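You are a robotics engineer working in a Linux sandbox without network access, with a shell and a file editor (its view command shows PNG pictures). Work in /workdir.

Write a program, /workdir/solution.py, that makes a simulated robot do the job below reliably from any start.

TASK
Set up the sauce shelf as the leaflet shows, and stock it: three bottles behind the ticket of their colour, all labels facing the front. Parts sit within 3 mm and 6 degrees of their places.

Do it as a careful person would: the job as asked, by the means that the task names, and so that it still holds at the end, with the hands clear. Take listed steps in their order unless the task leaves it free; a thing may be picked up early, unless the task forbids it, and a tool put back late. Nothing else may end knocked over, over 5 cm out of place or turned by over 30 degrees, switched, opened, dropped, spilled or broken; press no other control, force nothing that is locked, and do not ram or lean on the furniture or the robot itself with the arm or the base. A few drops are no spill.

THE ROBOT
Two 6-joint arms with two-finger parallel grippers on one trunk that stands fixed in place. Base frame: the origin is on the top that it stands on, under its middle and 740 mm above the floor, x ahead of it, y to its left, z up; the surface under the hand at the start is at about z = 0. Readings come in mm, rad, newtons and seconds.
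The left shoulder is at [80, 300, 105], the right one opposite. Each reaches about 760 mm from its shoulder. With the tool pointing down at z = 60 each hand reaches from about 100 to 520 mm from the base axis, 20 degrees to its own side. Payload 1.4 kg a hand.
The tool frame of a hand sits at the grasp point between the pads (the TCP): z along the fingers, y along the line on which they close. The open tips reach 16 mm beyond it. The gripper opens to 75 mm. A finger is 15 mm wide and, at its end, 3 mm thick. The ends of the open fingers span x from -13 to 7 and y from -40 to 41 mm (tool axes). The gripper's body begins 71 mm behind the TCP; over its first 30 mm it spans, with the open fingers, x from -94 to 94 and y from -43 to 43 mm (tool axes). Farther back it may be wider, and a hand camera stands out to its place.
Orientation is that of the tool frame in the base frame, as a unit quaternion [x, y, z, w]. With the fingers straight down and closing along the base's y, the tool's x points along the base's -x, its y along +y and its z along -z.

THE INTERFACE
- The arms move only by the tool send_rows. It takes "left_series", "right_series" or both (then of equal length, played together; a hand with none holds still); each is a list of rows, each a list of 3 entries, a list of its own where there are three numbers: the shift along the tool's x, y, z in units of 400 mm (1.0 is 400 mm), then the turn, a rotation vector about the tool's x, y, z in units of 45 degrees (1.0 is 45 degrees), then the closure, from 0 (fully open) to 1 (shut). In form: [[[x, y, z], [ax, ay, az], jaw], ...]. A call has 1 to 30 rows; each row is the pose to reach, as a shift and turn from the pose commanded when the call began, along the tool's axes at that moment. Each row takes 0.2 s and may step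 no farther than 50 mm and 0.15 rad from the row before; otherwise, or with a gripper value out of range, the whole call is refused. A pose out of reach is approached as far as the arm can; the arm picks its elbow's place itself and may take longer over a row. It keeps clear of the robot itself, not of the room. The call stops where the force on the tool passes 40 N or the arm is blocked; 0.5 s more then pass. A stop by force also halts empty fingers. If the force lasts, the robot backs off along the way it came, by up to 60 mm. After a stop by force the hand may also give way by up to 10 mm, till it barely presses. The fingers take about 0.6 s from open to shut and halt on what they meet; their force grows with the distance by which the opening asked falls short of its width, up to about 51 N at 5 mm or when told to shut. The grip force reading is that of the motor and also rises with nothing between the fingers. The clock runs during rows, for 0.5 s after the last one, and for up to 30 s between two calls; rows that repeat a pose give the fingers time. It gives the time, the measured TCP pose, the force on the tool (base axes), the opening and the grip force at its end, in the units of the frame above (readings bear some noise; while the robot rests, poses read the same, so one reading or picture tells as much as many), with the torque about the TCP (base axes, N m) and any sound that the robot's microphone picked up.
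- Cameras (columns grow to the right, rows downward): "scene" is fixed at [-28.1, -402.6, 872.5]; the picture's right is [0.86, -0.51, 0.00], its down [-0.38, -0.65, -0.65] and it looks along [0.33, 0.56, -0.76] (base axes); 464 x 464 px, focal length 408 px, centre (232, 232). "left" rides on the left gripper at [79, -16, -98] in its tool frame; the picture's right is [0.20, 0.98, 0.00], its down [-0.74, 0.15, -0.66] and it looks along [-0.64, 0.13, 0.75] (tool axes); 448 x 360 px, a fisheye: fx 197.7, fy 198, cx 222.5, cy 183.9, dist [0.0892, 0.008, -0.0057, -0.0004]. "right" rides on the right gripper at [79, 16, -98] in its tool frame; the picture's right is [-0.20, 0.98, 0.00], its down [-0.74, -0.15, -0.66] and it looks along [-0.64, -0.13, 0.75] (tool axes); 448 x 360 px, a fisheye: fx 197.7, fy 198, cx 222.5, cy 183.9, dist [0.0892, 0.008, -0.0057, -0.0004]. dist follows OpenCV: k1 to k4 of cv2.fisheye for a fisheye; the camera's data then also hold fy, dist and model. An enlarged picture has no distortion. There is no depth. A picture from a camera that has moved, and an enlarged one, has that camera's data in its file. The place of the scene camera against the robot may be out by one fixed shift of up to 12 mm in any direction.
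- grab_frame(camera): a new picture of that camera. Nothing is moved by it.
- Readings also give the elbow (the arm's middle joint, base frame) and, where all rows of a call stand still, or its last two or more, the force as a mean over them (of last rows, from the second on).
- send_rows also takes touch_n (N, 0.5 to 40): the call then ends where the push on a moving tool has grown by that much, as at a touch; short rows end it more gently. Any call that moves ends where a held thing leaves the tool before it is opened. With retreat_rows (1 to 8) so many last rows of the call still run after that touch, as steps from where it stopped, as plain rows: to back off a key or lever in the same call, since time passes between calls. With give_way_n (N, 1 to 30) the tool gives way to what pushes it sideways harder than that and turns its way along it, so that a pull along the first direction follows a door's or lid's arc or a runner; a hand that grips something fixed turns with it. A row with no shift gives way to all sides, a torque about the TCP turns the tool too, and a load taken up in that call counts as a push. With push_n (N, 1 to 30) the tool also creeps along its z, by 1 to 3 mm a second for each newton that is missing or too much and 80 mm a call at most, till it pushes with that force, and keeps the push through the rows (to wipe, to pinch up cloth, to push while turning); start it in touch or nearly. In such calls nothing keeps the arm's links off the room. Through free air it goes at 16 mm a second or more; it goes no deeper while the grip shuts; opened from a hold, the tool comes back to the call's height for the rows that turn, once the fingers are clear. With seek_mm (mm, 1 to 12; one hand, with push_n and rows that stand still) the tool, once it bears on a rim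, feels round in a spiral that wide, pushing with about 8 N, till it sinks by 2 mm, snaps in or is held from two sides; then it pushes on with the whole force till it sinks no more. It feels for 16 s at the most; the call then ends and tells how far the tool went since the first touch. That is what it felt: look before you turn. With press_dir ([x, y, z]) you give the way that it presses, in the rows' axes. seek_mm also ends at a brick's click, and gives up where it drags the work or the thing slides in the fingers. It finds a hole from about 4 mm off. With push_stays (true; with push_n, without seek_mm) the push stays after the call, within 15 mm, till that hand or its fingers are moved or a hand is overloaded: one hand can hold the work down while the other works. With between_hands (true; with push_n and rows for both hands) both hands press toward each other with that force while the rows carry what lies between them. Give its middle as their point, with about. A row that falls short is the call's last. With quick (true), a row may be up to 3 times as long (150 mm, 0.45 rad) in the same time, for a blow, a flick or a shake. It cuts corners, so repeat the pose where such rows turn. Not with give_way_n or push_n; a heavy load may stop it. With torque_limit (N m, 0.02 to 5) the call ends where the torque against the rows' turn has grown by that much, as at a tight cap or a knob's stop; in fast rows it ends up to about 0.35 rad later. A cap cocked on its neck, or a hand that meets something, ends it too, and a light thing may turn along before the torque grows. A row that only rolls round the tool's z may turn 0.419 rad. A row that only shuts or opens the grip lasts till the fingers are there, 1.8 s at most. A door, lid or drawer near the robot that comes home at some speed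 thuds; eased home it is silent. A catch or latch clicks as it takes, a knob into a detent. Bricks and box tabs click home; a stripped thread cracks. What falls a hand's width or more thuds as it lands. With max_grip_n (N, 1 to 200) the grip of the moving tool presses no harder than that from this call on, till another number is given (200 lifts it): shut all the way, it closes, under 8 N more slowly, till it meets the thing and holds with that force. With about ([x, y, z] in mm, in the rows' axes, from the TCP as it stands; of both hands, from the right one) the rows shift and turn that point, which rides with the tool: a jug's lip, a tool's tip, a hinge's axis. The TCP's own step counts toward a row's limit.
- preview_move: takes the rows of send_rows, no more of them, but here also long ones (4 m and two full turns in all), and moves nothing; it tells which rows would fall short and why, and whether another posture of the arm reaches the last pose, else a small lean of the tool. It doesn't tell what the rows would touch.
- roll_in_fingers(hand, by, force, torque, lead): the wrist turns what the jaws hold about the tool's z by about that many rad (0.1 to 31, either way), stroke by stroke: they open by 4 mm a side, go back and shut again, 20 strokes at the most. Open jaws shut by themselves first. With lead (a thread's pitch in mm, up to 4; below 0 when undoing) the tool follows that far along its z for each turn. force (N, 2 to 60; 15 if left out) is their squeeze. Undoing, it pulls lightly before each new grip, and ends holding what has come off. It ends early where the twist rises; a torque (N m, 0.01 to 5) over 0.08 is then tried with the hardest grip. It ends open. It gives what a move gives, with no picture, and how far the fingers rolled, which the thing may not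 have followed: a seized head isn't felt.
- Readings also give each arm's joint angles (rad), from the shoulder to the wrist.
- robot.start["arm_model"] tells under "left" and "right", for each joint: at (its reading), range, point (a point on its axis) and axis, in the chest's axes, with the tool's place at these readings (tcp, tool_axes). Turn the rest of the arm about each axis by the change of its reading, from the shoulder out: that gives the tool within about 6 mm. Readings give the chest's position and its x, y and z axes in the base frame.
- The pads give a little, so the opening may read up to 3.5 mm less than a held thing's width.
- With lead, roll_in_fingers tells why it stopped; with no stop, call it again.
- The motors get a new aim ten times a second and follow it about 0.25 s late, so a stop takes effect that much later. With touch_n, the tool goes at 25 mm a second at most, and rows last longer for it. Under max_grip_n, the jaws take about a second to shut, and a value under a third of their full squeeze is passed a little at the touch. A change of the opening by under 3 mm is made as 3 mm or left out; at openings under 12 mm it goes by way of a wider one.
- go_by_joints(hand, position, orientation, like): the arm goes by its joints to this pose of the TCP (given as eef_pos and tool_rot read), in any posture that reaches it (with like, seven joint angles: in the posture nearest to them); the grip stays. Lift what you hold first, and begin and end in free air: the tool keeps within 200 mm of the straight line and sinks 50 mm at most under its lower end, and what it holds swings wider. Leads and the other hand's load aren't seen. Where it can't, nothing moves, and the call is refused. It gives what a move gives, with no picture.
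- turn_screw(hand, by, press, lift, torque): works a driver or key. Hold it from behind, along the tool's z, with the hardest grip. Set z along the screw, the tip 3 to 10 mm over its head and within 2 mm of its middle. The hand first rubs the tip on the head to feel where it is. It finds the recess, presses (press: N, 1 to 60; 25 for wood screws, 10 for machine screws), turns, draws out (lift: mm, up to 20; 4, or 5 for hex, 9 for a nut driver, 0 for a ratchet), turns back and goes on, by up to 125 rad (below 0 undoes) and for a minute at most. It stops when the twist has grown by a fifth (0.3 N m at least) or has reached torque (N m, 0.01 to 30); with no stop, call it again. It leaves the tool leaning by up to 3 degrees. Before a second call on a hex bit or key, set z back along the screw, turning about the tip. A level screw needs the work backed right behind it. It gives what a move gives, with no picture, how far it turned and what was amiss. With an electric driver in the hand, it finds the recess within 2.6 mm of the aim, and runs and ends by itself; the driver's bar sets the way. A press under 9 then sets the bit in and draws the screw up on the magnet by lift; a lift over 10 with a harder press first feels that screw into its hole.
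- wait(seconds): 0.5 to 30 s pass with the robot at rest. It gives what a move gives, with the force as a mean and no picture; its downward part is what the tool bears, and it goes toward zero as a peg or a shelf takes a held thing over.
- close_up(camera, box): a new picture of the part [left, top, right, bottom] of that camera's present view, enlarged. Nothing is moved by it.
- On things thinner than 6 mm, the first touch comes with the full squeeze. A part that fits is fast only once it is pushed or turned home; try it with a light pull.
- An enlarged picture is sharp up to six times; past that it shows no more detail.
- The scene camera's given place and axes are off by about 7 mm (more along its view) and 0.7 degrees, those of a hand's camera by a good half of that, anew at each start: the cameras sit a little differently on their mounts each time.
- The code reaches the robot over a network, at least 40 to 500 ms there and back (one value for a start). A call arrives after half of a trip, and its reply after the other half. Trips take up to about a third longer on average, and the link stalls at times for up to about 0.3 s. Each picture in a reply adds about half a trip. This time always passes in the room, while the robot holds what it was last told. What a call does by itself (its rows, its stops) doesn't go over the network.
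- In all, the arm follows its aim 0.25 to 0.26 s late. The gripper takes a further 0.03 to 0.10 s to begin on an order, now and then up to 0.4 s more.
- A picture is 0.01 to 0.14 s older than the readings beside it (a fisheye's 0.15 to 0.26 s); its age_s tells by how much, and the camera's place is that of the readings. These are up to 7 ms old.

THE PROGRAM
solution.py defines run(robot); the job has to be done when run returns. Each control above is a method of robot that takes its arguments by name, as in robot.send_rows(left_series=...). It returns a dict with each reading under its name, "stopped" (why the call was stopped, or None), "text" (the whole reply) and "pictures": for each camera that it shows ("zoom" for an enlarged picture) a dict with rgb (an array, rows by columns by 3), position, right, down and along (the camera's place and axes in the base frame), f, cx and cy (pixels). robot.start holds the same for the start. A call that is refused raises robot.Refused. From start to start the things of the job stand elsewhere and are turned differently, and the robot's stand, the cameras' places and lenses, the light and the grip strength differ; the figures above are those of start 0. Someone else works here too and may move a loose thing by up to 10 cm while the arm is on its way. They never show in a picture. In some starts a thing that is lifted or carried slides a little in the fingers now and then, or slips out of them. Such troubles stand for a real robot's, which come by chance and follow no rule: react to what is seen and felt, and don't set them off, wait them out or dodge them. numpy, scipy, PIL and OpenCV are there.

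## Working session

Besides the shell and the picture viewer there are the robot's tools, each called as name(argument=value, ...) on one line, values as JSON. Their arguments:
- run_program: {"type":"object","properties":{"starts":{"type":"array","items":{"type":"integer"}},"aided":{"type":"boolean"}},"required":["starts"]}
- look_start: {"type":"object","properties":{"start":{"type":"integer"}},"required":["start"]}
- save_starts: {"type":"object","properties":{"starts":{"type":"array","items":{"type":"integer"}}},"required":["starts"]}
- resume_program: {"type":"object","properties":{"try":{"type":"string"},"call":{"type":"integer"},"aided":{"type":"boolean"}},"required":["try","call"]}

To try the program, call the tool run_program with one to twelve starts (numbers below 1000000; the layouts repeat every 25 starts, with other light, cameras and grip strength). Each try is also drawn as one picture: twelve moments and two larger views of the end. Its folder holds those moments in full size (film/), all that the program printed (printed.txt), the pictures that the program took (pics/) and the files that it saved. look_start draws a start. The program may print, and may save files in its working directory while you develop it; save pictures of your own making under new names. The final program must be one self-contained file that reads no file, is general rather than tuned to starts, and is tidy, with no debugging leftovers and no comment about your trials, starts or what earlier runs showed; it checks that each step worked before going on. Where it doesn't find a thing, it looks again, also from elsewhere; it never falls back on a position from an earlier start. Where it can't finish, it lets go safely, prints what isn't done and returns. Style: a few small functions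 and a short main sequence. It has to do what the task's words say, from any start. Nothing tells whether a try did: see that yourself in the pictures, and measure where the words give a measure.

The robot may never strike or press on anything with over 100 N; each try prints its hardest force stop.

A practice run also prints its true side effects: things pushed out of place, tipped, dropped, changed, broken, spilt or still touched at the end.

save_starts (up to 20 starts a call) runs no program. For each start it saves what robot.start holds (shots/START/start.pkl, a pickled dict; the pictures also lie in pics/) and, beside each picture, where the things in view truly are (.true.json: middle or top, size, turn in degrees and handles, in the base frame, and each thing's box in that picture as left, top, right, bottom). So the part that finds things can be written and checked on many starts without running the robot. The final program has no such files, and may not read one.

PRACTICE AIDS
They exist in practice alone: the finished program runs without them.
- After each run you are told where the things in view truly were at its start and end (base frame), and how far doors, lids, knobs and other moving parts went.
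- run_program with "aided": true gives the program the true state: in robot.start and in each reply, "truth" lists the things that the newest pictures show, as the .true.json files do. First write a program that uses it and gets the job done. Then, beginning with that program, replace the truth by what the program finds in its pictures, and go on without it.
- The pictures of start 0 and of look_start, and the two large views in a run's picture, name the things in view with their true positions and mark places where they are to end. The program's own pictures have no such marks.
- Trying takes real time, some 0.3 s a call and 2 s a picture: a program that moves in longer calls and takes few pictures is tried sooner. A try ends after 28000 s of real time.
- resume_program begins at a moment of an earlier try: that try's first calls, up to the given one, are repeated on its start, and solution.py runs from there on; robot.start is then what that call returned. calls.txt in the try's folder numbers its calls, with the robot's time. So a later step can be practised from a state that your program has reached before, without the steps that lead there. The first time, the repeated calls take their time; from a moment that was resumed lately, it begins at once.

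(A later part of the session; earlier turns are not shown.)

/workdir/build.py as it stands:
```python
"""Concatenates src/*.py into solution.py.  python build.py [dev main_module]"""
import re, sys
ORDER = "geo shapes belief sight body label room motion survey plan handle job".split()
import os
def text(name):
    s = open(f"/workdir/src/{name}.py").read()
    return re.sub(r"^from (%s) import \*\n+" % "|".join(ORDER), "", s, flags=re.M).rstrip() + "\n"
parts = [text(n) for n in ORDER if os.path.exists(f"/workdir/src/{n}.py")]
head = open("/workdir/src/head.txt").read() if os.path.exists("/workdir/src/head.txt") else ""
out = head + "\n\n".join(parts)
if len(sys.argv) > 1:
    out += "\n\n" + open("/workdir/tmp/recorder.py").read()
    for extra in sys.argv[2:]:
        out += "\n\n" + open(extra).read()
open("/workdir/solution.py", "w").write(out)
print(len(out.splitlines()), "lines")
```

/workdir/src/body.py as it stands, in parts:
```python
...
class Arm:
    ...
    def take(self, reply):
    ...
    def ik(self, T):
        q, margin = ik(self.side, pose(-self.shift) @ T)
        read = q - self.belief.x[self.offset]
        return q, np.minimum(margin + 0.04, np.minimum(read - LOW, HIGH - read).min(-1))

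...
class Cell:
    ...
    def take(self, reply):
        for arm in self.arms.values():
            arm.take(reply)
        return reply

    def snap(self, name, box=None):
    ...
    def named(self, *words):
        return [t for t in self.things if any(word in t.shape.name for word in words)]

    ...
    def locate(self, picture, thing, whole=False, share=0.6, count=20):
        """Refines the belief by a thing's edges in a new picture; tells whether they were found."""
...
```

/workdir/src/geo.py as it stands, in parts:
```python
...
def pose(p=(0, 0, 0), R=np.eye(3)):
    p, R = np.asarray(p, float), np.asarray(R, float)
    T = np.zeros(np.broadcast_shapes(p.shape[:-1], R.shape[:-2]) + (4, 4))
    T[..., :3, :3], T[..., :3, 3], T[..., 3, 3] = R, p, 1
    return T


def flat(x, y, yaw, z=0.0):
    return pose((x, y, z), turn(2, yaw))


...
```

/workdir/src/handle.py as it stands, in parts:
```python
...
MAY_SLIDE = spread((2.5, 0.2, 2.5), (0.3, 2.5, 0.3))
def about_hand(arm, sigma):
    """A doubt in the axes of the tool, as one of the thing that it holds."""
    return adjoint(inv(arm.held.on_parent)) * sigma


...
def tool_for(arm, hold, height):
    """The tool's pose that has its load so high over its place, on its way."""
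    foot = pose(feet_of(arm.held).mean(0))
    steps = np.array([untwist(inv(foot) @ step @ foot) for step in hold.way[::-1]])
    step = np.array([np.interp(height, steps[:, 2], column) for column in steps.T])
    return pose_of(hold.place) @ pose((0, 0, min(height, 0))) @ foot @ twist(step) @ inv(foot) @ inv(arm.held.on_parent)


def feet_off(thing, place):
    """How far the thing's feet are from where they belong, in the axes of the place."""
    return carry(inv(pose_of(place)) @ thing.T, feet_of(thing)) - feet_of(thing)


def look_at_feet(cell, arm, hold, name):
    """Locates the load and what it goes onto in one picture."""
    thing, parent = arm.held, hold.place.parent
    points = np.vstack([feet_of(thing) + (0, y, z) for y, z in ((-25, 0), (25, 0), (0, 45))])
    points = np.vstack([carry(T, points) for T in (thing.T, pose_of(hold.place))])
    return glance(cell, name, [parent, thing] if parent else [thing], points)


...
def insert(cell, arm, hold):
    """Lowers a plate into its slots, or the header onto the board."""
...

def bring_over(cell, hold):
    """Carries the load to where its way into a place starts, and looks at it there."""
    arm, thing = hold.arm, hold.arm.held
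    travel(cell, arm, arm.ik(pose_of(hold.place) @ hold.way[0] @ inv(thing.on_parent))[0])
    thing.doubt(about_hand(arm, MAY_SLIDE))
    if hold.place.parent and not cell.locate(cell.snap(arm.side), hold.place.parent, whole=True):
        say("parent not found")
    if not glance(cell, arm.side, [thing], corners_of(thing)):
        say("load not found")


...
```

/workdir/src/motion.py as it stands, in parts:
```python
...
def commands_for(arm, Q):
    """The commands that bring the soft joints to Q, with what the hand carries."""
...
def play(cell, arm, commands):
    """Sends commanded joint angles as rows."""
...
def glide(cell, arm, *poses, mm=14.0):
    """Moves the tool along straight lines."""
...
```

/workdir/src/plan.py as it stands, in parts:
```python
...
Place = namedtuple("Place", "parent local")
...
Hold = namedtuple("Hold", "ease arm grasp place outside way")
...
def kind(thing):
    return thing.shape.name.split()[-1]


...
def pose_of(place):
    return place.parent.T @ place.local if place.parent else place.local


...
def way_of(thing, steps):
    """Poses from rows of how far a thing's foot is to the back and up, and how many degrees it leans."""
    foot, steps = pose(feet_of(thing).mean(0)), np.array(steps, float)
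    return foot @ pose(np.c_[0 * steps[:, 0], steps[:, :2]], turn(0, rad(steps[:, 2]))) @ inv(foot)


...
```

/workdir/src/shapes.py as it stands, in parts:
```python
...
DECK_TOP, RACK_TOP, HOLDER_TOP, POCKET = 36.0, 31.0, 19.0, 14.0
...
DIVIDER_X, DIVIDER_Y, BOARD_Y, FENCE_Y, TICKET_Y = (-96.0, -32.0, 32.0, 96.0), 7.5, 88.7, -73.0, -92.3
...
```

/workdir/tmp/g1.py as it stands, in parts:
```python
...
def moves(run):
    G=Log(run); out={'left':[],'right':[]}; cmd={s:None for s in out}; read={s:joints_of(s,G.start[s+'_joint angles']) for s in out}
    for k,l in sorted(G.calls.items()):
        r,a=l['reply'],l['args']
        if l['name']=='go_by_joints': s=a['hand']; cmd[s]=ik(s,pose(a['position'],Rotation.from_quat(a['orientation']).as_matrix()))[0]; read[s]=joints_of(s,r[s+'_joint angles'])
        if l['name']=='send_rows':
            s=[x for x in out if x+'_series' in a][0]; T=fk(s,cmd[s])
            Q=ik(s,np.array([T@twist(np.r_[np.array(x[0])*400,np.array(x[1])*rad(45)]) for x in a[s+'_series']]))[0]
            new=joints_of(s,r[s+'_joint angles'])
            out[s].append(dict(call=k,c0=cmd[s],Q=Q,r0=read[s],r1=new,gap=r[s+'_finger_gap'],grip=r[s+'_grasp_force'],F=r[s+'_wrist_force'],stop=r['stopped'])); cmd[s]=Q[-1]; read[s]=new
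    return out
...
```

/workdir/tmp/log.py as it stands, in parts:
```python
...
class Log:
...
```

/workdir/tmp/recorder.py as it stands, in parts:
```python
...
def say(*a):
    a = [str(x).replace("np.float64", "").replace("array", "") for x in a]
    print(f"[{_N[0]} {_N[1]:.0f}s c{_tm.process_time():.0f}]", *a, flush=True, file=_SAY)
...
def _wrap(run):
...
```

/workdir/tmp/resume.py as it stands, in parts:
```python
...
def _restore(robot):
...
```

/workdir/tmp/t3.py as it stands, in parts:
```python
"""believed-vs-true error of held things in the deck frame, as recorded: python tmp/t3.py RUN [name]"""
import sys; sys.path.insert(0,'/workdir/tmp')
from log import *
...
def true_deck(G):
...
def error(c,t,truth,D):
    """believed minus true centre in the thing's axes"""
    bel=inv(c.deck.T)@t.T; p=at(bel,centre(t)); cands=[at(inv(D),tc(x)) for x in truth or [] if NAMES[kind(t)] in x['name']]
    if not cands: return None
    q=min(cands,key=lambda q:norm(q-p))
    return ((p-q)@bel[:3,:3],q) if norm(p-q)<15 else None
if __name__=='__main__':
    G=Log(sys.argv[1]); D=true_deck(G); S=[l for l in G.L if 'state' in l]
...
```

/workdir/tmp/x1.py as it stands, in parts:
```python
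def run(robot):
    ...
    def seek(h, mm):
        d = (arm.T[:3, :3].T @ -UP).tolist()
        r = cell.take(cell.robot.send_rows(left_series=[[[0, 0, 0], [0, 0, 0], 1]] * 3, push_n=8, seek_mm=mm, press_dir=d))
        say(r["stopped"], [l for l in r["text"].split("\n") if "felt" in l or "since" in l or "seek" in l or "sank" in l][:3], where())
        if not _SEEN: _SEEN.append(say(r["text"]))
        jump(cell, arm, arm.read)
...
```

resume_program(try="020_start4", call=556, aided=true)

```text
start 4: the program ran to its end; ended at 1090 s after 174 calls; force stops 0; side effects: ticket mild is still touched; picture: runs/021_start4/film.png
truly, at the start (base frame, mm): shelf deck middle [355.0, 199.0, 18.0], turned -80.0 degrees; lane divider middle [349.0, 372.0, 48.0], turned 6.0 degrees; lane divider middle [345.0, 406.0, 48.0], turned 6.0 degrees; lane divider middle [341.0, 440.0, 48.0], turned 6.0 degrees; lane divider middle [338.0, 473.0, 48.0], turned 6.0 degrees; front fence middle [334.0, 508.0, 45.0], turned 6.0 degrees; back board middle [325.0, 593.0, 94.0], turned 6.0 degrees; header sign middle [329.0, 549.0, 30.0], turned 6.0 degrees; price ticket middle [122.0, -48.0, 30.0], turned -96.0 degrees; mild sauce bottle middle [305.0, -75.0, 59.0], turned -55.0 degrees; mild sauce bottle middle [387.0, 7.0, 59.0], turned -140.0 degrees; mild sauce bottle middle [566.0, -130.0, 59.0], turned -59.0 degrees; price ticket middle [138.0, 107.0, 30.0], turned -96.0 degrees; medium sauce bottle middle [306.0, -170.0, 59.0], turned -120.0 degrees; medium sauce bottle middle [387.0, -75.0, 59.0], turned -30.0 degrees; medium sauce bottle middle [473.0, 15.0, 59.0], turned -174.0 degrees
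truly, at the end (base frame, mm): shelf deck middle [355.0, 199.0, 18.0], turned -80.0 degrees; lane divider middle [346.0, 294.0, 53.0], turned 10.0 degrees; lane divider middle [357.0, 231.0, 53.0], turned 10.0 degrees; lane divider middle [368.0, 168.0, 53.0], turned 10.0 degrees; lane divider middle [379.0, 105.0, 53.0], turned 10.0 degrees; front fence middle [283.0, 187.0, 50.0], turned -80.0 degrees; back board middle [443.0, 214.0, 99.0], turned -80.0 degrees; header sign middle [443.0, 213.0, 197.0], turned -80.0 degrees; price ticket middle [252.0, 239.0, 65.0], turned -80.0 degrees; mild sauce bottle middle [305.0, -75.0, 59.0], turned -55.0 degrees; mild sauce bottle middle [387.0, 7.0, 59.0], turned -140.0 degrees; mild sauce bottle middle [566.0, -130.0, 59.0], turned -59.0 degrees; price ticket middle [264.0, 183.0, 47.0], turned -80.0 degrees; medium sauce bottle middle [306.0, -170.0, 59.0], turned -120.0 degrees; medium sauce bottle middle [387.0, -75.0, 59.0], turned -30.0 degrees; medium sauce bottle middle [473.0, 15.0, 59.0], turned -174.0 degrees
```

```bash
cd /workdir; grep -v END runs/021_start4/say.txt | cut -c1-330
```

```text
[561 773s c4] TRY seek -2 -1 [-3.6, -2.7, 10.8] [[249.0, 251.0, 59.0]]
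[562 790s c4] None ['the left tool went since the first touch: [-1.2, 0.9, 0.3]'] [-4.2, -1.9, 10.1]
[562 790s c4] clock: 790.3
left_eef_pos: [247.4, 248.6, 75.5]
left_tool_rot: [0.64, 0.757, -0.034, 0.125]
left_wrist_force: [-0.9, -1.8, 11.9]
left_mean force: [-0.94, -0.03, 11.01]
left_ft_torque: [0.01, 0.09, 0.06]
left_finger_gap: 2.0
left_grasp_force: 55.4
left_joint angles: [0.332, -0.415, 0.0, 2.337, 1.011, 1.417, -1.058]
left_elbow: [-22.1, 328.0, 346.9]
right_eef_pos: [186.9, -494.8, 279.5]
right_tool_rot: [0.46, 0.845, -0.13, 0.239]
right_wrist_force: [0.2, 0.5, 0.2]
right_mean force: [-0.04, -0.13, 0.04]
right_ft_torque: [-0.01, -0.01, -0.01]
right_finger_gap: 74.9
right_grasp_force: 0.0
right_joint angles: [-0.993, -0.302, 0.0, 1.475, 1.419, 1.573, 0.005]
right_elbow: [28.1, -250.8, 356.8]
left joints allow a turn about the tool's z of: [0.873, -3.491]
the left tool went since the first touch: [-1.2, 0.9, 0.3]
chest position: [0.1, -0.0, 105.1]
chest axes: [[1.0, 0.0, 0.0001], [0.0, 1.0, 0.0001], [-0.0001, -0.0001, 1.0]]
[564 791s c4] RESULT seek [-2.9, -1.0, 11.0] [[249.0, 251.0, 59.0]]
[570 800s c4] TRY sweeps -2 -1 [-3.4, -4.0, 10.4] [[248.0, 249.0, 59.0]]
[571 802s c4]    sweep 0 2.5 [-3.6, -3.0, 10.1]
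[572 803s c4]    sweep 0 -2.5 [-3.0, -3.2, 10.0]
[573 805s c4]    sweep 3 -2.5 [-2.6, -4.0, 9.8]
[574 807s c4]    sweep 3 2.5 [-2.3, -3.3, 9.4]
[575 809s c4]    sweep -3 2.5 [-3.1, -2.6, 9.5]
[576 811s c4]    sweep -3 -2.5 [-3.6, -2.7, 9.7]
[577 813s c4]    sweep -6 -2.5 [-4.0, -2.0, 10.1]
[578 814s c4]    sweep -6 2.5 [-4.7, -1.5, 9.9]
[579 818s c4]    sweep 6 2.5 [-3.7, -1.5, 9.2]
[580 820s c4]    sweep 6 -2.5 [-2.2, -1.8, 9.6]
[581 820s c4] RESULT sweeps [-2.2, -1.8, 9.6] [[250.0, 249.0, 59.0]]
[587 828s c4] TRY wiggle -2 -1 [-1.2, -0.1, 11.0] [[251.0, 248.0, 59.0]]
[590 833s c4] RESULT wiggle [0.7, -1.4, 10.0] [[250.0, 246.0, 59.0]]
[596 840s c4] TRY seek 4.5 3 [5.4, 3.7, 10.9] [[257.0, 243.0, 59.0]]
[597 858s c4] None ['the left tool went since the first touch: [-1.0, 0.7, -0.2]'] [5.0, 5.4, 9.4]
[599 859s c4] RESULT seek [5.1, 6.2, 10.3] [[257.0, 243.0, 59.0]]
[605 866s c4] TRY sweeps 4.5 3 [4.1, 1.8, 10.5] [[254.0, 244.0, 59.0]]
[606 868s c4]    sweep 0 2.5 [3.3, 1.9, 10.0]
[607 870s c4]    sweep 0 -2.5 [4.3, 1.7, 10.2]
[608 872s c4]    sweep 3 -2.5 [4.8, 1.2, 9.9]
[609 874s c4]    sweep 3 2.5 [4.8, 2.5, 9.8]
[610 876s c4]    sweep -3 2.5 [4.4, 2.2, 9.6]
[611 878s c4]    sweep -3 -2.5 [4.2, 1.5, 9.4]
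[612 880s c4]    sweep -6 -2.5 [3.3, 2.0, 9.3]
[613 881s c4]    sweep -6 2.5 [2.6, 2.4, 8.9]
[614 885s c4]    sweep 6 2.5 [3.6, 1.9, 9.1]
[615 887s c4]    sweep 6 -2.5 [4.7, 1.8, 9.7]
[616 887s c4] RESULT sweeps [4.7, 1.8, 9.7] [[255.0, 243.0, 59.0]]
[622 894s c5] TRY wiggle 4.5 3 [4.3, 2.0, 10.4] [[255.0, 243.0, 59.0]]
[625 899s c5] RESULT wiggle [7.7, 3.3, 10.2] [[256.0, 241.0, 59.0]]
[631 906s c5] TRY seek 1 -2 [0.7, -1.9, 10.0] [[250.0, 246.0, 59.0]]
[632 915s c5] STOP stopped in row 3 (left hand): it sank and bears again, or is held from two sides; the commanded pose is now the measured one []
[632 915s c5] stopped in row 3 (left hand): it sank and bears again, or is held from two sides; the commanded pose is now the measured one ['the left tool went since the first touch: [2.6, 0.9, -11.7]', 'stopped in row 3 (left hand): it sank and bears again, or is held from two sides; the commanded pose is now the measured one']
[634 916s c5] RESULT seek [0.9, 0.3, -1.4] [[253.0, 246.0, 47.0]]
[640 924s c5] TRY sweeps 1 -2 [-0.1, -2.0, 10.5] [[250.0, 247.0, 59.0]]
[641 926s c5]    sweep 0 2.5 [-0.7, -1.6, 9.9]
[642 928s c5]    sweep 0 -2.5 [0.7, -1.8, 9.9]
[643 929s c5]    sweep 3 -2.5 [1.1, -1.9, 10.0]
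[644 931s c5]    sweep 3 2.5 [1.4, -2.1, 9.5]
[645 933s c5]    sweep -3 2.5 [0.5, -1.5, 9.2]
[646 935s c5]    sweep -3 -2.5 [0.4, -1.6, 9.3]
[647 936s c5]    sweep -6 -2.5 [0.5, -1.1, 9.6]
[648 938s c5]    sweep -6 2.5 [-0.8, -0.4, 9.2]
[649 941s c5]    sweep 6 2.5 [1.8, -0.2, -2.0]
[650 941s c5] RESULT sweeps [1.8, -0.2, -2.0] [[253.0, 246.0, 47.0]]
[656 949s c5] TRY wiggle 1 -2 [2.0, -1.2, 11.5] [[251.0, 246.0, 60.0]]
[659 954s c5] RESULT wiggle [3.3, -2.6, 9.8] [[250.0, 244.0, 59.0]]
[665 961s c5] TRY seek -3 3.5 [-1.9, 6.2, 11.3] [[258.0, 249.0, 60.0]]
[666 979s c5] None ['the left tool went since the first touch: [-1.2, 1.3, 0.2]'] [-2.1, 7.6, 9.9]
[668 980s c5] RESULT seek [-1.0, 8.1, 10.7] [[258.0, 250.0, 59.0]]
[674 988s c5] TRY sweeps -3 3.5 [-3.5, 2.3, 12.5] [[254.0, 250.0, 61.0]]
[675 990s c5]    sweep 0 2.5 [-3.7, 3.1, 9.9]
[676 992s c5]    sweep 0 -2.5 [-2.6, 3.0, 10.1]
[677 994s c5]    sweep 3 -2.5 [-2.3, 2.6, 9.7]
[678 996s c5]    sweep 3 2.5 [-1.9, 2.5, 9.4]
[679 998s c5]    sweep -3 2.5 [-3.1, 3.6, 9.6]
[680 999s c5]    sweep -3 -2.5 [-3.8, 3.2, 9.5]
[681 1001s c5]    sweep -6 -2.5 [-4.5, 3.7, 9.4]
[682 1003s c5]    sweep -6 2.5 [-4.5, 3.8, 9.4]
[683 1006s c5]    sweep 6 2.5 [-3.6, 3.8, 8.8]
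[684 1008s c5]    sweep 6 -2.5 [-2.9, 3.7, 9.2]
[685 1008s c5] RESULT sweeps [-2.9, 3.7, 9.2] [[256.0, 250.0, 59.0]]
[691 1016s c5] TRY wiggle -3 3.5 [-2.6, 3.5, 10.3] [[255.0, 250.0, 59.0]]
[694 1021s c5] RESULT wiggle [-0.6, 2.6, 9.8] [[254.0, 248.0, 59.0]]
[700 1028s c5] TRY seek 5.5 0 [5.6, 1.0, 10.4] [[254.0, 242.0, 59.0]]
[701 1046s c5] None ['the left tool went since the first touch: [-1.7, -0.5, -0.4]'] [7.0, 0.6, 8.8]
[703 1047s c5] RESULT seek [6.8, 2.2, 10.0] [[253.0, 241.0, 59.0]]
[709 1054s c5] TRY sweeps 5.5 0 [4.6, -1.1, 11.0] [[252.0, 242.0, 60.0]]
[710 1057s c5]    sweep 0 2.5 [4.7, -0.1, 9.7]
[711 1058s c5]    sweep 0 -2.5 [5.6, -0.6, 9.9]
[712 1060s c5]    sweep 3 -2.5 [6.6, -0.4, 9.9]
[713 1062s c5]    sweep 3 2.5 [6.6, -0.1, 9.5]
[714 1064s c5]    sweep -3 2.5 [5.2, 0.1, 9.1]
[715 1066s c5]    sweep -3 -2.5 [5.5, 0.2, 9.3]
[716 1068s c5]    sweep -6 -2.5 [5.0, 0.3, 9.0]
[717 1069s c5]    sweep -6 2.5 [4.0, 1.1, 8.9]
[718 1073s c5]    sweep 6 2.5 [5.6, 1.4, 9.4]
[719 1075s c5]    sweep 6 -2.5 [6.7, 0.7, 9.9]
[720 1075s c5] RESULT sweeps [6.7, 0.7, 9.9] [[254.0, 241.0, 59.0]]
[726 1082s c5] TRY wiggle 5.5 0 [6.0, 0.2, 10.4] [[254.0, 242.0, 60.0]]
[729 1087s c5] RESULT wiggle [8.3, -0.2, 9.6] [[253.0, 239.0, 59.0]]
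```

```bash
cd /workdir && cat > tmp/x2.py <<'E'
def run(robot):
    cell = _restore(robot); arm = cell.arms["left"]; thing = arm.held
    place = Place(cell.deck, flat(-64, TICKET_Y, 0, DECK_TOP)); depth = 12
    way = way_of(thing, [(0, 62, 0), (0, 16, 0), (0, 0, 0)])
    h = Hold(1, arm, None, place, None, way)
    def where(): return feet_off(thing, place).mean(0)
    glide(cell, arm, tool_for(arm, h, 30))
    def C(z, dx=0, dy=0): return commands_for(arm, arm.ik(pose(pose_of(place)[:3, :3] @ [dx, dy, 0]) @ tool_for(arm, h, z))[0])
    up = C(38) - C(30); say("up", up * 1000); s = np.sign(up)
    for name, extra, lift, n in (("vertical", 0, 14, 3), ("diag.02", 0.02, 10, 3), ("diag.03", 0.03, 10, 3), ("diag.03 slow", 0.03, 10, 7)):
        out = []
        for dx, dy in [(0, 0)] * 4 + [(0, 0.5), (0, 1), (0, 1.5), (0, 0), (0, -1), (1, 0), (2, 0), (0, 0)]:
            a, b, c = C(30 + lift, dx, dy), C(30, dx, dy), C(25, dx, dy)
            top = b + s * np.maximum(abs(a - b), extra)
            play(cell, arm, [a, top, top, *np.linspace(top, b, n + 1)[1:], b, (b + c) / 2, c])
            out.append(np.r_[where() - [dx, dy, 0], (arm.q - arm.ik(pose(pose_of(place)[:3, :3] @ [dx, dy, 0]) @ tool_for(arm, h, 25))[0]) * 1000])
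        say(name, "\n", np.array(out).round(1), "\n sd", np.std(out, 0))
run = _wrap(run)
E
python tmp/resume.py 020_start4 556 tmp/x2.py
```

```text
2042 lines
marks [94, 123, 152, 181, 218, 252, 308, 364, 393, 424, 462, 537]
```

resume_program(try="020_start4", call=556, aided=true)

```text
start 4: the program ran to its end; ended at 902 s after 49 calls; force stops 0; side effects: ticket mild is still touched; picture: runs/022_start4/film.png
truly, at the start (base frame, mm): shelf deck middle [355.0, 199.0, 18.0], turned -80.0 degrees; lane divider middle [349.0, 372.0, 48.0], turned 6.0 degrees; lane divider middle [345.0, 406.0, 48.0], turned 6.0 degrees; lane divider middle [341.0, 440.0, 48.0], turned 6.0 degrees; lane divider middle [338.0, 473.0, 48.0], turned 6.0 degrees; front fence middle [334.0, 508.0, 45.0], turned 6.0 degrees; back board middle [325.0, 593.0, 94.0], turned 6.0 degrees; header sign middle [329.0, 549.0, 30.0], turned 6.0 degrees; price ticket middle [122.0, -48.0, 30.0], turned -96.0 degrees; mild sauce bottle middle [305.0, -75.0, 59.0], turned -55.0 degrees; mild sauce bottle middle [387.0, 7.0, 59.0], turned -140.0 degrees; mild sauce bottle middle [566.0, -130.0, 59.0], turned -59.0 degrees; price ticket middle [138.0, 107.0, 30.0], turned -96.0 degrees; medium sauce bottle middle [306.0, -170.0, 59.0], turned -120.0 degrees; medium sauce bottle middle [387.0, -75.0, 59.0], turned -30.0 degrees; medium sauce bottle middle [473.0, 15.0, 59.0], turned -174.0 degrees
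truly, at the end (base frame, mm): shelf deck middle [355.0, 199.0, 18.0], turned -80.0 degrees; lane divider middle [346.0, 294.0, 53.0], turned 10.0 degrees; lane divider middle [357.0, 231.0, 53.0], turned 10.0 degrees; lane divider middle [368.0, 168.0, 53.0], turned 10.0 degrees; lane divider middle [379.0, 105.0, 53.0], turned 10.0 degrees; front fence middle [283.0, 187.0, 50.0], turned -80.0 degrees; back board middle [443.0, 214.0, 99.0], turned -80.0 degrees; header sign middle [443.0, 213.0, 197.0], turned -80.0 degrees; price ticket middle [252.0, 247.0, 76.0], turned -80.0 degrees; mild sauce bottle middle [305.0, -75.0, 59.0], turned -55.0 degrees; mild sauce bottle middle [387.0, 7.0, 59.0], turned -140.0 degrees; mild sauce bottle middle [566.0, -130.0, 59.0], turned -59.0 degrees; price ticket middle [264.0, 183.0, 47.0], turned -80.0 degrees; medium sauce bottle middle [306.0, -170.0, 59.0], turned -120.0 degrees; medium sauce bottle middle [387.0, -75.0, 59.0], turned -30.0 degrees; medium sauce bottle middle [473.0, 15.0, 59.0], turned -174.0 degrees
```

```bash
cd /workdir; grep -v END runs/022_start4/say.txt | cut -c1-200
```

```text
[557 770s c3] up [  0.    -1.61 -30.67  32.29   0.     0.  ]
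[569 800s c3] vertical 
 [[ -1.4   0.4  25.9   6.5   2.9  -5.5   7.1   0.5  -4.8]
 [ -1.1   0.9  26.4   6.5   2.9  -7.4   7.1   0.5  -4.8]
 [ -1.5   1.2  26.4   8.5   2.9  -7.4   7.1   0.5  -6.8]
 [ -1.4   0.6  26.7   6.5   0.9  -7.4   9.1   0.5  -6.8]
 [ -1.7   0.3  26.7   7.2  -0.9  -6.2   9.5   0.6  -5.5]
 [ -1.7   0.2  27.    6.9  -2.7  -6.    9.9   0.7  -6.2]
 [ -0.6   0.6  28.5   2.6  -4.5 -10.7  12.3   0.8  -4.9]
 [ -1.7   0.1  26.2   6.5   1.   -5.4   9.1   0.4  -6.8]
 [ -0.9   0.7  26.9   5.1   3.6  -9.9  10.2   0.2  -7.4]
 [ -1.5   1.2  28.1   8.9  -1.9 -11.2  12.3   0.1  -9.2]
 [ -1.9   0.3  26.9   8.3  -3.8  -4.9   9.6  -0.3 -10.6]
 [ -0.5   1.2  28.1   4.5  -0.  -12.4  11.1   0.4  -3.8]] 
 sd [0.42 0.38 0.79 1.69 2.7  2.44 1.75 0.29 1.87]
[581 831s c3] diag.02 
 [[ -1.1   0.5  27.2   6.5  -2.   -7.4   9.   -0.6  -4.7]
 [ -1.2   0.7  27.5   6.6  -4.   -7.4   9.    0.4  -3.7]
 [ -0.9   0.4  27.4   4.6  -9.   -3.4   6.    0.4  -3.7]
 [ -1.6   0.5  27.6   8.6   0.  -10.4  13.   -0.6  -6.7]
 [ -1.1   1.2  28.5   8.3  -3.8 -11.2  11.5  -0.5  -5.4]
 [ -0.6   0.6  28.3   4.   -7.6  -8.    9.9  -0.4  -6.1]
 [ -0.9  -0.5  27.    2.7  -9.4  -1.7   7.3  -0.3  -4.8]
 [ -1.4   1.4  28.8   9.6  -4.  -12.4  13.   -0.7  -8.7]
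 [ -1.4   1.   28.2  11.2  -7.3  -7.9  10.2  -2.9  -9.3]
 [ -0.9   1.   27.8   7.   -5.9  -7.2   8.3  -1.1  -9.1]
 [ -0.7   0.2  26.9   4.4  -9.8  -0.9   4.5  -1.5  -8.5]
 [ -0.    0.4  28.3   1.6  -3.9 -10.4  11.   -0.7  -3.6]] 
 sd [0.4  0.47 0.59 2.76 2.98 3.53 2.5  0.82 2.1 ]
[593 861s c3] diag.03 
 [[ -1.7   0.2  27.6   8.6   0.1 -10.4  14.   -0.7  -4.6]
 [ -0.5   0.7  28.2   6.6  -3.9 -10.4  11.   -2.7  -4.6]
 [ -0.    0.9  27.9   2.6  -5.9  -7.4   7.   -0.8  -4.6]
 [ -0.8   1.   28.1   8.6  -5.9  -8.4   9.   -2.8  -6.6]
 [ -0.9   0.9  28.1   8.4   1.3 -13.2  13.4  -2.7  -7.3]
 [ -1.6   0.8  27.6   9.1  -0.5 -10.   11.8  -0.6  -7. ]
 [ -1.2   0.1  27.6   7.8  -2.4  -8.7  12.2  -2.5  -5.7]
 [ -0.9   0.9  28.1   8.7   0.1 -12.4  13.   -2.8  -8.6]
 [ -1.5   0.   28.3   9.3  -5.3  -9.9  15.2  -3.   -9.2]
 [ -0.7   1.3  27.9   9.1  -0.8 -11.1  10.3  -3.2  -9. ]
 [ -1.6   0.7  28.4  11.4  -5.7  -9.9  13.5  -3.6 -12.4]
 [ -0.6   1.5  28.8   6.7   0.1 -15.4  14.   -0.8  -8.6]] 
 sd [0.5  0.44 0.36 2.03 2.65 2.11 2.26 1.06 2.24]
[605 901s c4] diag.03 slow 
 [[ -1.    1.6  28.    8.7  -6.9  -7.4   7.   -0.8  -8.6]
 [ -0.7   1.3  27.5   6.7  -3.9  -7.4   7.   -0.8  -8.6]
 [ -0.3   1.3  28.    4.7  -6.9  -7.4   7.   -0.8  -9.6]
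 [ -0.3   0.6  28.    4.7  -6.9  -7.4   9.   -2.8  -9.6]
 [ -0.3   0.8  27.9   5.4  -3.7  -9.2   9.4  -2.7  -8.2]
 [ -0.5  -0.   28.1   4.1  -9.5  -5.9   9.8  -2.6  -6.9]
 [ -0.8   0.9  28.4   7.8  -7.3  -8.7  10.2  -2.5  -7.6]
 [ -0.4   0.1  27.    4.7  -6.9  -3.4   6.   -2.9  -6.5]
 [ -0.5   1.1  28.3   7.3  -5.2  -9.9  10.2  -3.1  -9.2]
 [ -0.6   1.5  27.5   9.1  -5.8  -6.1   5.3  -3.3 -11. ]
 [ -0.7   1.2  27.9   8.5  -5.7  -7.8   8.5  -3.6 -12.3]
 [ -0.3   0.3  27.3   4.7  -5.8  -5.4   7.   -2.9  -4.5]] 
 sd [0.23 0.51 0.4  1.77 1.51 1.69 1.62 0.95 1.97]
```

```bash
cd /workdir && cat > tmp/t4.py <<'E'
"""sequential replay of the estimator while a thing is carried"""
import sys; sys.path.insert(0,'/workdir/tmp')
from t3 import *
def replay(G,whole,slide,deck_in_zoom=True):
    D=true_deck(G); c=None; out=[]
    for l in G.L:
        if l['kind']=='call' and c and l['name'] in('send_rows','go_by_joints'): c.take(l['reply'])
        if l['kind']!='snap': continue
        held=[(a,d['held']) for a,d in l['state']['arms'].items() if d['held'] is not None]
        if not held or 'pick_up' in l['by']: c=None; continue
        G.now=l; first=c is None
        if first:
            c=G.cell(l); t=c.things[held[-1][1]]; arm=t.parent
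            if not slide:
                s=about_hand(arm,MAY_SLIDE); c.belief.P[t.part,t.part]-=s@s.T
        p=c.snap(l['cam'],l['box'])
        if 'bring_over' in l['by']:
            if 'glance' in l['by']: c.locate(p,t,count=14)
            else: c.locate(p,c.named('board')[0] if kind(t)=='header' else c.deck,whole=True)
        else:
            par=c.named('board')[0] if kind(t)=='header' else c.deck
            ok=deck_in_zoom and c.locate(p,par,whole=whole and par is c.deck,count=14); ok2=c.locate(p,t,count=14)
        e=error(c,t,l['truth'],D)
        if e and 'look_at_feet' in l['by']: out.append((kind(t),l['call'],e[0]))
    return out
if __name__=='__main__':
    Gs=[Log(r) for r in sys.argv[1:]]
    for opts in ((False,True),(True,True),(True,False),(True,False,False)):
        R=sum((replay(G,*opts) for G in Gs),[]); print(opts)
        for k in 'divider board header fence ticket bottle'.split():
            E=np.array([e for n,_,e in R if n==k])
            if len(E): print('  ',k,len(E),'mean',E.mean(0).round(1),'rms',np.sqrt((E**2).mean(0)).round(1),'max',abs(E).max(0).round(1))
E
(python tmp/t4.py 020_start4 020_start18 020_start0 > tmp/o1.txt &  python tmp/t4.py 020_start1 020_start9 020_start3 > tmp/o2.txt; wait); cat tmp/o1.txt; echo; cat tmp/o2.txt
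```

```text
(False, True)
   divider 35 mean [ 0.4  0.4 -1.4] rms [0.6 0.5 1.7] max [1.1 0.9 3.4]
   board 37 mean [ 0.1 -0.2  0.9] rms [0.8 0.7 2. ] max [2.1 1.8 5.6]
   header 7 mean [-0.7  0.4 -0.2] rms [1.2 0.5 1.1] max [1.6 0.9 1.9]
   fence 14 mean [-0.4  0.7  0.7] rms [0.7 0.8 0.9] max [1.6 1.5 1.6]
   ticket 45 mean [ 4.2  1.3 -5.1] rms [4.6 1.3 5.5] max [7.2 2.2 8.7]
(True, True)
   divider 35 mean [ 0.5  0.3 -1.6] rms [0.6 0.5 1.9] max [1.1 0.8 3.4]
   board 37 mean [-0.6  0.4  1.2] rms [1.4 0.5 2.2] max [2.9 1.4 5.8]
   header 7 mean [-0.7  0.4 -0.2] rms [1.2 0.5 1.1] max [1.6 0.9 1.9]
   fence 14 mean [ 0.5  0.8 -0.9] rms [0.9 0.8 1. ] max [1.9 1.4 1.8]
   ticket 45 mean [ 3.2  0.9 -4.7] rms [3.5 0.9 4.9] max [5.7 1.5 7.1]
(True, False)
   divider 35 mean [ 0.5  0.2 -1.3] rms [0.6 0.5 1.5] max [1.5 1.  3.3]
   board 37 mean [0.2 0.4 0.6] rms [2.3 0.6 4.5] max [4.8 1.4 6.8]
   header 7 mean [-0.8  0.1 -0.9] rms [1.2 0.5 1.6] max [1.5 0.9 2.7]
   fence 14 mean [ 0.2  0.7 -0.5] rms [0.7 0.8 0.6] max [2.1 1.3 1.4]
   ticket 45 mean [ 0.6  0.6 -1.8] rms [1.3 0.7 2.2] max [2.6 1.3 3.8]
(True, False, False)
   divider 35 mean [ 0.3  0.4 -1.1] rms [0.6 0.8 1.3] max [1.5 2.2 2.6]
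   board 37 mean [ 0.6 -0.1  0.5] rms [2.3 0.8 4.4] max [5.7 2.1 8.3]
   header 7 mean [0.7 1.5 0.7] rms [1.3 1.6 0.8] max [2.1 2.3 1.2]
   fence 14 mean [ 0.7 -0.2 -0.6] rms [1.2 0.6 0.8] max [2.1 1.1 1.6]
   ticket 45 mean [ 0.7  1.  -1.1] rms [1.1 1.2 1.5] max [2.7 2.2 2.9]

(False, True)
   divider 41 mean [ 0.4  0.3 -1.2] rms [0.6 0.5 1.6] max [1.1 1.1 3.2]
   board 33 mean [-0.8 -0.3 -1.8] rms [1.1 0.7 2.7] max [2.2 1.6 5. ]
   header 12 mean [-0.7  0.3  0.8] rms [1.  0.6 1.5] max [1.9 1.3 3.2]
   fence 7 mean [ 0.3  0.8 -1.9] rms [0.7 0.8 2. ] max [1.1 1.1 3. ]
   ticket 37 mean [-2.5  0.7 -4.4] rms [3.9 0.8 4.8] max [6.  1.8 7.6]
   bottle 12 mean [-0.3 -1.1  1.2] rms [1.  1.5 1.6] max [1.8 3.  3.4]
(True, True)
   divider 41 mean [ 0.6  0.3 -1.6] rms [0.7 0.6 1.9] max [1.7 1.2 4.5]
   board 33 mean [-1.   0.2 -2.6] rms [1.8 0.8 3.1] max [3.6 2.2 4.9]
   header 12 mean [-0.7  0.3  0.8] rms [1.  0.6 1.5] max [1.9 1.3 3.2]
   fence 7 mean [-0.2  0.9 -2.7] rms [0.2 1.  2.8] max [0.4 1.3 4.1]
   ticket 37 mean [-2.3  0.7 -3.7] rms [3.4 0.8 3.9] max [5.1 1.8 5.6]
   bottle 12 mean [ 0.1 -1.6  0.3] rms [1.1 2.  0.7] max [2.1 3.7 1.7]
(True, False)
   divider 41 mean [ 0.5  0.2 -0.8] rms [0.7 0.5 1.2] max [2.  1.  3.5]
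   board 33 mean [-0.4  0.4 -2.6] rms [1.4 0.9 3.5] max [3.3 2.4 7.2]
   header 12 mean [-0.7  0.3  0.8] rms [0.9 0.5 1.6] max [1.4 1.3 2.9]
   fence 7 mean [-0.3  0.7 -2.5] rms [1.2 0.7 2.6] max [1.8 1.1 3.1]
   ticket 37 mean [-1.   0.6 -2. ] rms [1.4 0.9 2.3] max [2.5 2.2 6.1]
   bottle 16 mean [ 0.6 -2.1  1.5] rms [1.9 2.4 5.3] max [4.7 4.2 9.9]
(True, False, False)
   divider 41 mean [ 0.4  0.3 -0.2] rms [0.9 0.8 1. ] max [1.9 2.  3.8]
   board 33 mean [ 0.2 -0.1 -1.7] rms [0.9 1.  2.6] max [2.3 2.  4.3]
   header 12 mean [-0.8  0.2  1. ] rms [1.1 0.6 2.2] max [1.9 1.4 3.6]
   fence 7 mean [-0.   0.6 -2.2] rms [1.2 0.9 2.4] max [1.9 1.4 3.1]
   ticket 37 mean [-1.5  0.1 -1.7] rms [2.2 1.3 2. ] max [3.8 2.4 4.2]
   bottle 16 mean [ 0.1 -1.9  2.3] rms [1.4 2.3 5.7] max [ 2.8  3.5 11. ]
```

```bash
cd /workdir && for s in 0 1 3 4 9 18; do echo "== $s"; awk '/PLAN/{n=$5" "$6; n2=$0; k=0} /line up/{lu=$0} /sunk/{last=$0; k++} /SITS/{match(n2,/\(.(left|right)/); print n, substr(n2,RSTART+2,RLENGTH-2), k, substr(last,index(last,"sunk")+5)}' runs/020_start$s/say.txt | sed 's/\[(.left.,//; s/\[(.right.,//' | grep -v bottle | cut -c1-150; done
```

```text
== 0
divider  left 6 [[0.0, 0.2, -0.5], [0.0, 0.2, -0.5], [0.0, 0.2, -0.5], [0.0, 0.2, -0.5]] [-0.1 -0.2  0.5 -0.8  0.3  0.3]
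divider  left 6 [[0.7, 0.6, -1.3], [0.7, 0.4, -1.1], [0.7, 0.5, -1.3], [0.7, 0.3, -1.1]] [ 0.1 -0.4  0.3 -0.8 -0.1 -0.1]
divider  left 6 [[-0.2, 0.5, -0.9], [-0.2, 0.4, -1.1], [-0.2, 0.5, -0.9], [-0.2, 0.3, -1.1]] [ 0.   0.5  0.6 -0.9 -0.7 -0.1]
divider  left 6 [[-0.2, 0.3, -0.7], [-0.2, 0.3, -0.8], [-0.2, 0.3, -0.7], [-0.2, 0.3, -0.9]] [-0.1  1.1  0.2 -0.7  0.1 -0.1]
board  left 6 [[-0.9, -1.1, 0.0], [-0.9, -1.0, -0.1], [-0.9, -1.1, -0.0], [-0.9, -0.9, -0.1]] [ 0.2  0.9  0.1 -0.1 -0.1 -0.4]
== 1
divider  left 6 [[-0.1, 0.3, -0.7], [-0.1, 0.3, -0.6], [-0.1, 0.3, -0.7], [-0.1, 0.3, -0.6]] [-0.  -0.   0.7 -0.9 -0.3 -0.1]
divider  left 6 [[-0.1, -0.1, -0.5], [-0.1, 0.1, -0.0], [-0.1, -0.1, -0.4], [-0.1, 0.2, 0.1]] [-0.1  0.5  0.3 -0.2  0.   0.3]
divider  left 6 [[0.2, -0.3, -0.2], [0.2, 0.1, -0.2], [0.2, -0.2, -0.2], [0.2, 0.1, -0.2]] [ 0.1  0.7  0.4 -0.7 -0.4 -0. ]
divider  left 16 [[0.6, 0.4, 2.8], [0.6, 0.3, 2.9], [0.6, 0.4, 2.8], [0.6, 0.3, 3.0]] [-0.2  0.4  0.3 -0.5  0.3  0.2]
board  left 6 [[0.7, 0.1, -0.4], [0.7, -0.1, -0.3], [0.7, 0.0, -0.4], [0.7, -0.1, -0.2]] [-0.2 -0.2  0.2 -0.4  0.9  0.3]
header  left 6 [[1.2, 1.2, 2.3], [1.1, 1.2, 4.9]] [-0.  -0.5  1.3 -1.   0.8  0.2]
fence  left 6 [[-0.0, 0.5, 1.0], [-0.0, 0.8, 1.0], [-0.0, 0.5, 1.0], [-0.0, 0.8, 1.0]] [-0.2 -0.2  0.6 -0.6  0.6  0.3]
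yellow ticket left 11 [[1.9, 0.9, 1.3], [1.9, 0.9, 1.7]] [ 0.2  0.9  0.5 -0.3  0.3 -0.3]
green ticket left 6 [[0.6, 0.7, -1.3], [0.6, 0.7, -1.4]] [ 0.1  0.5  0.4 -0.3  0.5 -0.2]
black ticket left 6 [[1.6, 0.8, 1.4], [1.6, 0.9, 1.7]] [-0.   0.5  0.3 -0.1  0.2 -0.2]
== 3
divider  left 6 [[0.6, 0.8, 3.4], [0.6, 0.6, 3.8], [0.6, 0.8, 3.4], [0.6, 0.5, 3.8]] [-0.2  0.4  0.7 -1.   0.1 -0. ]
divider  left 6 [[0.5, 0.9, 1.9], [0.5, 0.1, 1.9], [0.5, 0.8, 1.9], [0.5, -0.0, 1.9]] [ 0.1  0.6  0.3 -0.4 -0.3 -0.1]
divider  left 6 [[0.2, 0.1, -0.8], [0.2, 0.4, -0.8], [0.2, 0.2, -0.8], [0.2, 0.5, -0.8]] [-0.3  0.4  0.5 -0.5  0.6 -0. ]
divider  left 6 [[0.0, 0.7, 1.3], [0.0, 0.7, 1.4], [0.0, 0.7, 1.4], [0.0, 0.7, 1.4]] [-0.1 -0.6  0.7 -0.8 -0.2 -0.2]
board  left 21 [[-3.3, -1.8, -1.5], [-3.3, -1.2, -4.5], [-3.3, -1.6, -2.3], [-3.3, -1.1, -5.3]] [-0.  -1.   0.8 -0.8  0.3 -0.2]
header  left 12 [[-1.0, -3.1, 4.0], [-1.1, -2.9, 1.7]] [-0.   0.3  1.   1.   0.9  0.1]
== 4
divider  left 6 [[0.5, 0.0, 1.0], [0.5, 0.3, 0.7], [0.5, 0.1, 1.0], [0.5, 0.3, 0.6]] [-0.2  0.3  0.9 -1.1  0.  -0.1]
divider  left 6 [[-0.0, 0.5, 0.0], [-0.0, 0.3, 0.1], [-0.0, 0.5, 0.0], [-0.0, 0.3, 0.2]] [-0.1  0.5  0.7 -0.7  0.3  0.1]
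divider  left 6 [[-0.6, -0.1, -0.4], [-0.6, 0.1, -1.0], [-0.6, -0.1, -0.5], [-0.6, 0.1, -1.0]] [ 0.1  0.9  0.3 -0.6 -0.   0.3]
divider  left 6 [[-0.1, 0.2, 0.1], [-0.1, 0.1, 0.5], [-0.1, 0.2, 0.1], [-0.1, 0.1, 0.6]] [-0.1  0.9  0.4 -0.5 -0.2  0.1]
board  left 6 [[0.4, 0.4, 1.2], [0.4, 0.5, 1.6], [0.4, 0.5, 1.3], [0.4, 0.5, 1.7]] [-0.2 -0.2  1.  -0.9  0.4  0.5]
board  left 11 [[0.0, -0.2, 1.9], [0.0, -0.1, 2.3], [0.0, -0.2, 2.0], [0.0, -0.1, 2.4]] [-0.2 -0.   1.2 -1.1  0.   0.6]
board  left 11 [[-0.5, 0.0, 2.2], [-0.5, 0.3, 2.5], [-0.5, 0.1, 2.3], [-0.5, 0.4, 2.6]] [-0.1 -0.3  0.7 -0.5  0.2  0.3]
header  left 6 [[0.5, -0.1, 3.9], [0.5, 1.2, 4.6]] [-0.2 -0.6  1.2 -1.2  0.1  0.5]
fence  left 6 [[-0.0, 0.6, -0.9], [-0.0, 0.6, -0.0], [-0.0, 0.6, -0.8], [-0.0, 0.6, 0.1]] [-0.3  0.6  1.2 -1.1  0.4 -0. ]
yellow ticket left 6 [[1.4, -1.0, -1.1], [1.4, -1.0, -1.1]] [ 0.2  0.4  0.4  0.1 -0.3  0.2]
black ticket left 26 [[1.6, -1.1, 0.5], [1.6, -1.2, 0.6]] [-0.3  0.7  0.5 -0.6 -0.3  0.2]
== 9
divider  left 6 [[0.5, 0.2, -2.0], [0.5, 0.1, -1.5], [0.5, 0.2, -1.9], [0.5, 0.1, -1.4]] [-0.   0.   0.3 -0.5 -0.1 -0.4]
divider  left 6 [[-0.2, -0.3, -0.3], [-0.2, 0.0, 0.3], [-0.2, -0.2, -0.2], [-0.2, 0.1, 0.3]] [ 0.1 -0.1  0.5 -0.7 -0.2 -0.3]
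divider  left 6 [[0.2, 0.5, -1.5], [0.2, 0.1, -1.0], [0.2, 0.4, -1.4], [0.2, 0.1, -1.0]] [-0.1  0.8  0.3 -0.5 -0.2  0.2]
divider  left 6 [[0.5, 0.2, 0.5], [0.5, 0.2, 0.9], [0.5, 0.2, 0.6], [0.5, 0.2, 1.0]] [-0.2  0.2  0.6 -0.7  0.5 -0.1]
divider  left 6 [[0.3, -0.0, 1.5], [0.3, -0.1, 3.8], [0.3, -0.0, 1.8], [0.3, -0.1, 4.1]] [-0.   0.2  0.3 -1.3 -0.3 -0.2]
board  left 26 [[0.1, -0.4, 2.0], [0.1, -0.5, 2.0], [0.1, -0.4, 2.0], [0.1, -0.5, 2.0]] [-0.1 -0.1  0.3 -0.9  0.4  0.1]
board  right 6 [[-2.8, -1.1, 2.5], [-2.8, -0.5, 1.9], [-2.8, -1.0, 2.3], [-2.8, -0.3, 1.8]] [ 0.1 -0.8  0.8  0.4 -0.5 -0.3]
header  left 6 [[-1.6, 0.5, 2.3], [-1.6, 1.2, 2.4]] [-0.3 -0.1  1.2 -1.2  0.   0.4]
fence  left 6 [[1.0, 0.6, 1.8], [1.0, 1.0, 2.3], [1.0, 0.7, 1.8], [1.0, 1.1, 2.3]] [ 0.3  1.   0.3 -0.4 -0.1 -0.5]
yellow ticket right 6 [[-2.1, 0.8, -1.4], [-2.1, 0.9, -1.6]] [ 0.   0.5 -0.1  0.6 -0.1  0. ]
black ticket right 17 [[-2.0, 0.8, -2.1], [-2.0, 0.8, -2.5]] [-0.   0.2  0.2  0.2  0.  -0.1]
green ticket right 11 [[0.8, 2.0, -0.3], [0.8, 1.9, -0.3]] [-0.2  0.7  0.3 -0.7  0.5  0.2]
== 18
divider  left 6 [[0.7, 0.5, 1.2], [0.7, 0.3, 1.7], [0.7, 0.5, 1.3], [0.7, 0.3, 1.7]] [ 0.1 -0.   0.5 -0.9 -0.3  0.3]
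divider  left 6 [[0.5, 0.5, 1.6], [0.5, 0.5, 1.5], [0.5, 0.5, 1.6], [0.5, 0.5, 1.5]] [-0.2  0.   1.2 -1.2  0.5 -0.2]
divider  left 6 [[-0.1, 0.1, 0.7], [-0.1, 0.0, 1.3], [-0.1, 0.1, 0.8], [-0.1, 0.0, 1.4]] [-0.3 -0.1  0.1 -0.1  0.2 -0.2]
divider  left 6 [[-0.1, 0.5, 2.8], [-0.1, 0.4, 2.6], [-0.1, 0.5, 2.8], [-0.1, 0.3, 2.6]] [-0.   0.3  0.4 -0.6 -0.   0.2]
divider  left 6 [[-0.1, 0.6, 2.7], [-0.1, 0.1, 3.2], [-0.1, 0.5, 2.8], [-0.1, 0.1, 3.3]] [ 0.1 -0.5  1.  -1.5 -0.6 -0.2]
board  left 12 [[-0.1, 1.2, 0.9], [-0.1, 1.5, 1.3], [-0.1, 1.3, 1.0], [-0.1, 1.6, 1.4]] [-0.2  0.7  0.6 -0.6  0.8  0.1]
header  left 6 [[-0.8, 0.4, 2.5], [-0.8, 1.2, 0.5]] [ 0.  -0.2  0.9  1.3 -0.5  0. ]
fence  left 16 [[-0.1, 0.7, -0.0], [-0.1, 0.5, 0.2], [-0.1, 0.7, -0.0], [-0.1, 0.4, 0.3]] [-0.   0.6  0.7 -0.4  0.4  0.2]
green ticket left 18 [[0.9, -0.6, 4.4], [0.9, -0.7, 4.5]] [ 0.1  0.2  1.7 -2.  -0.  -0.1]
```

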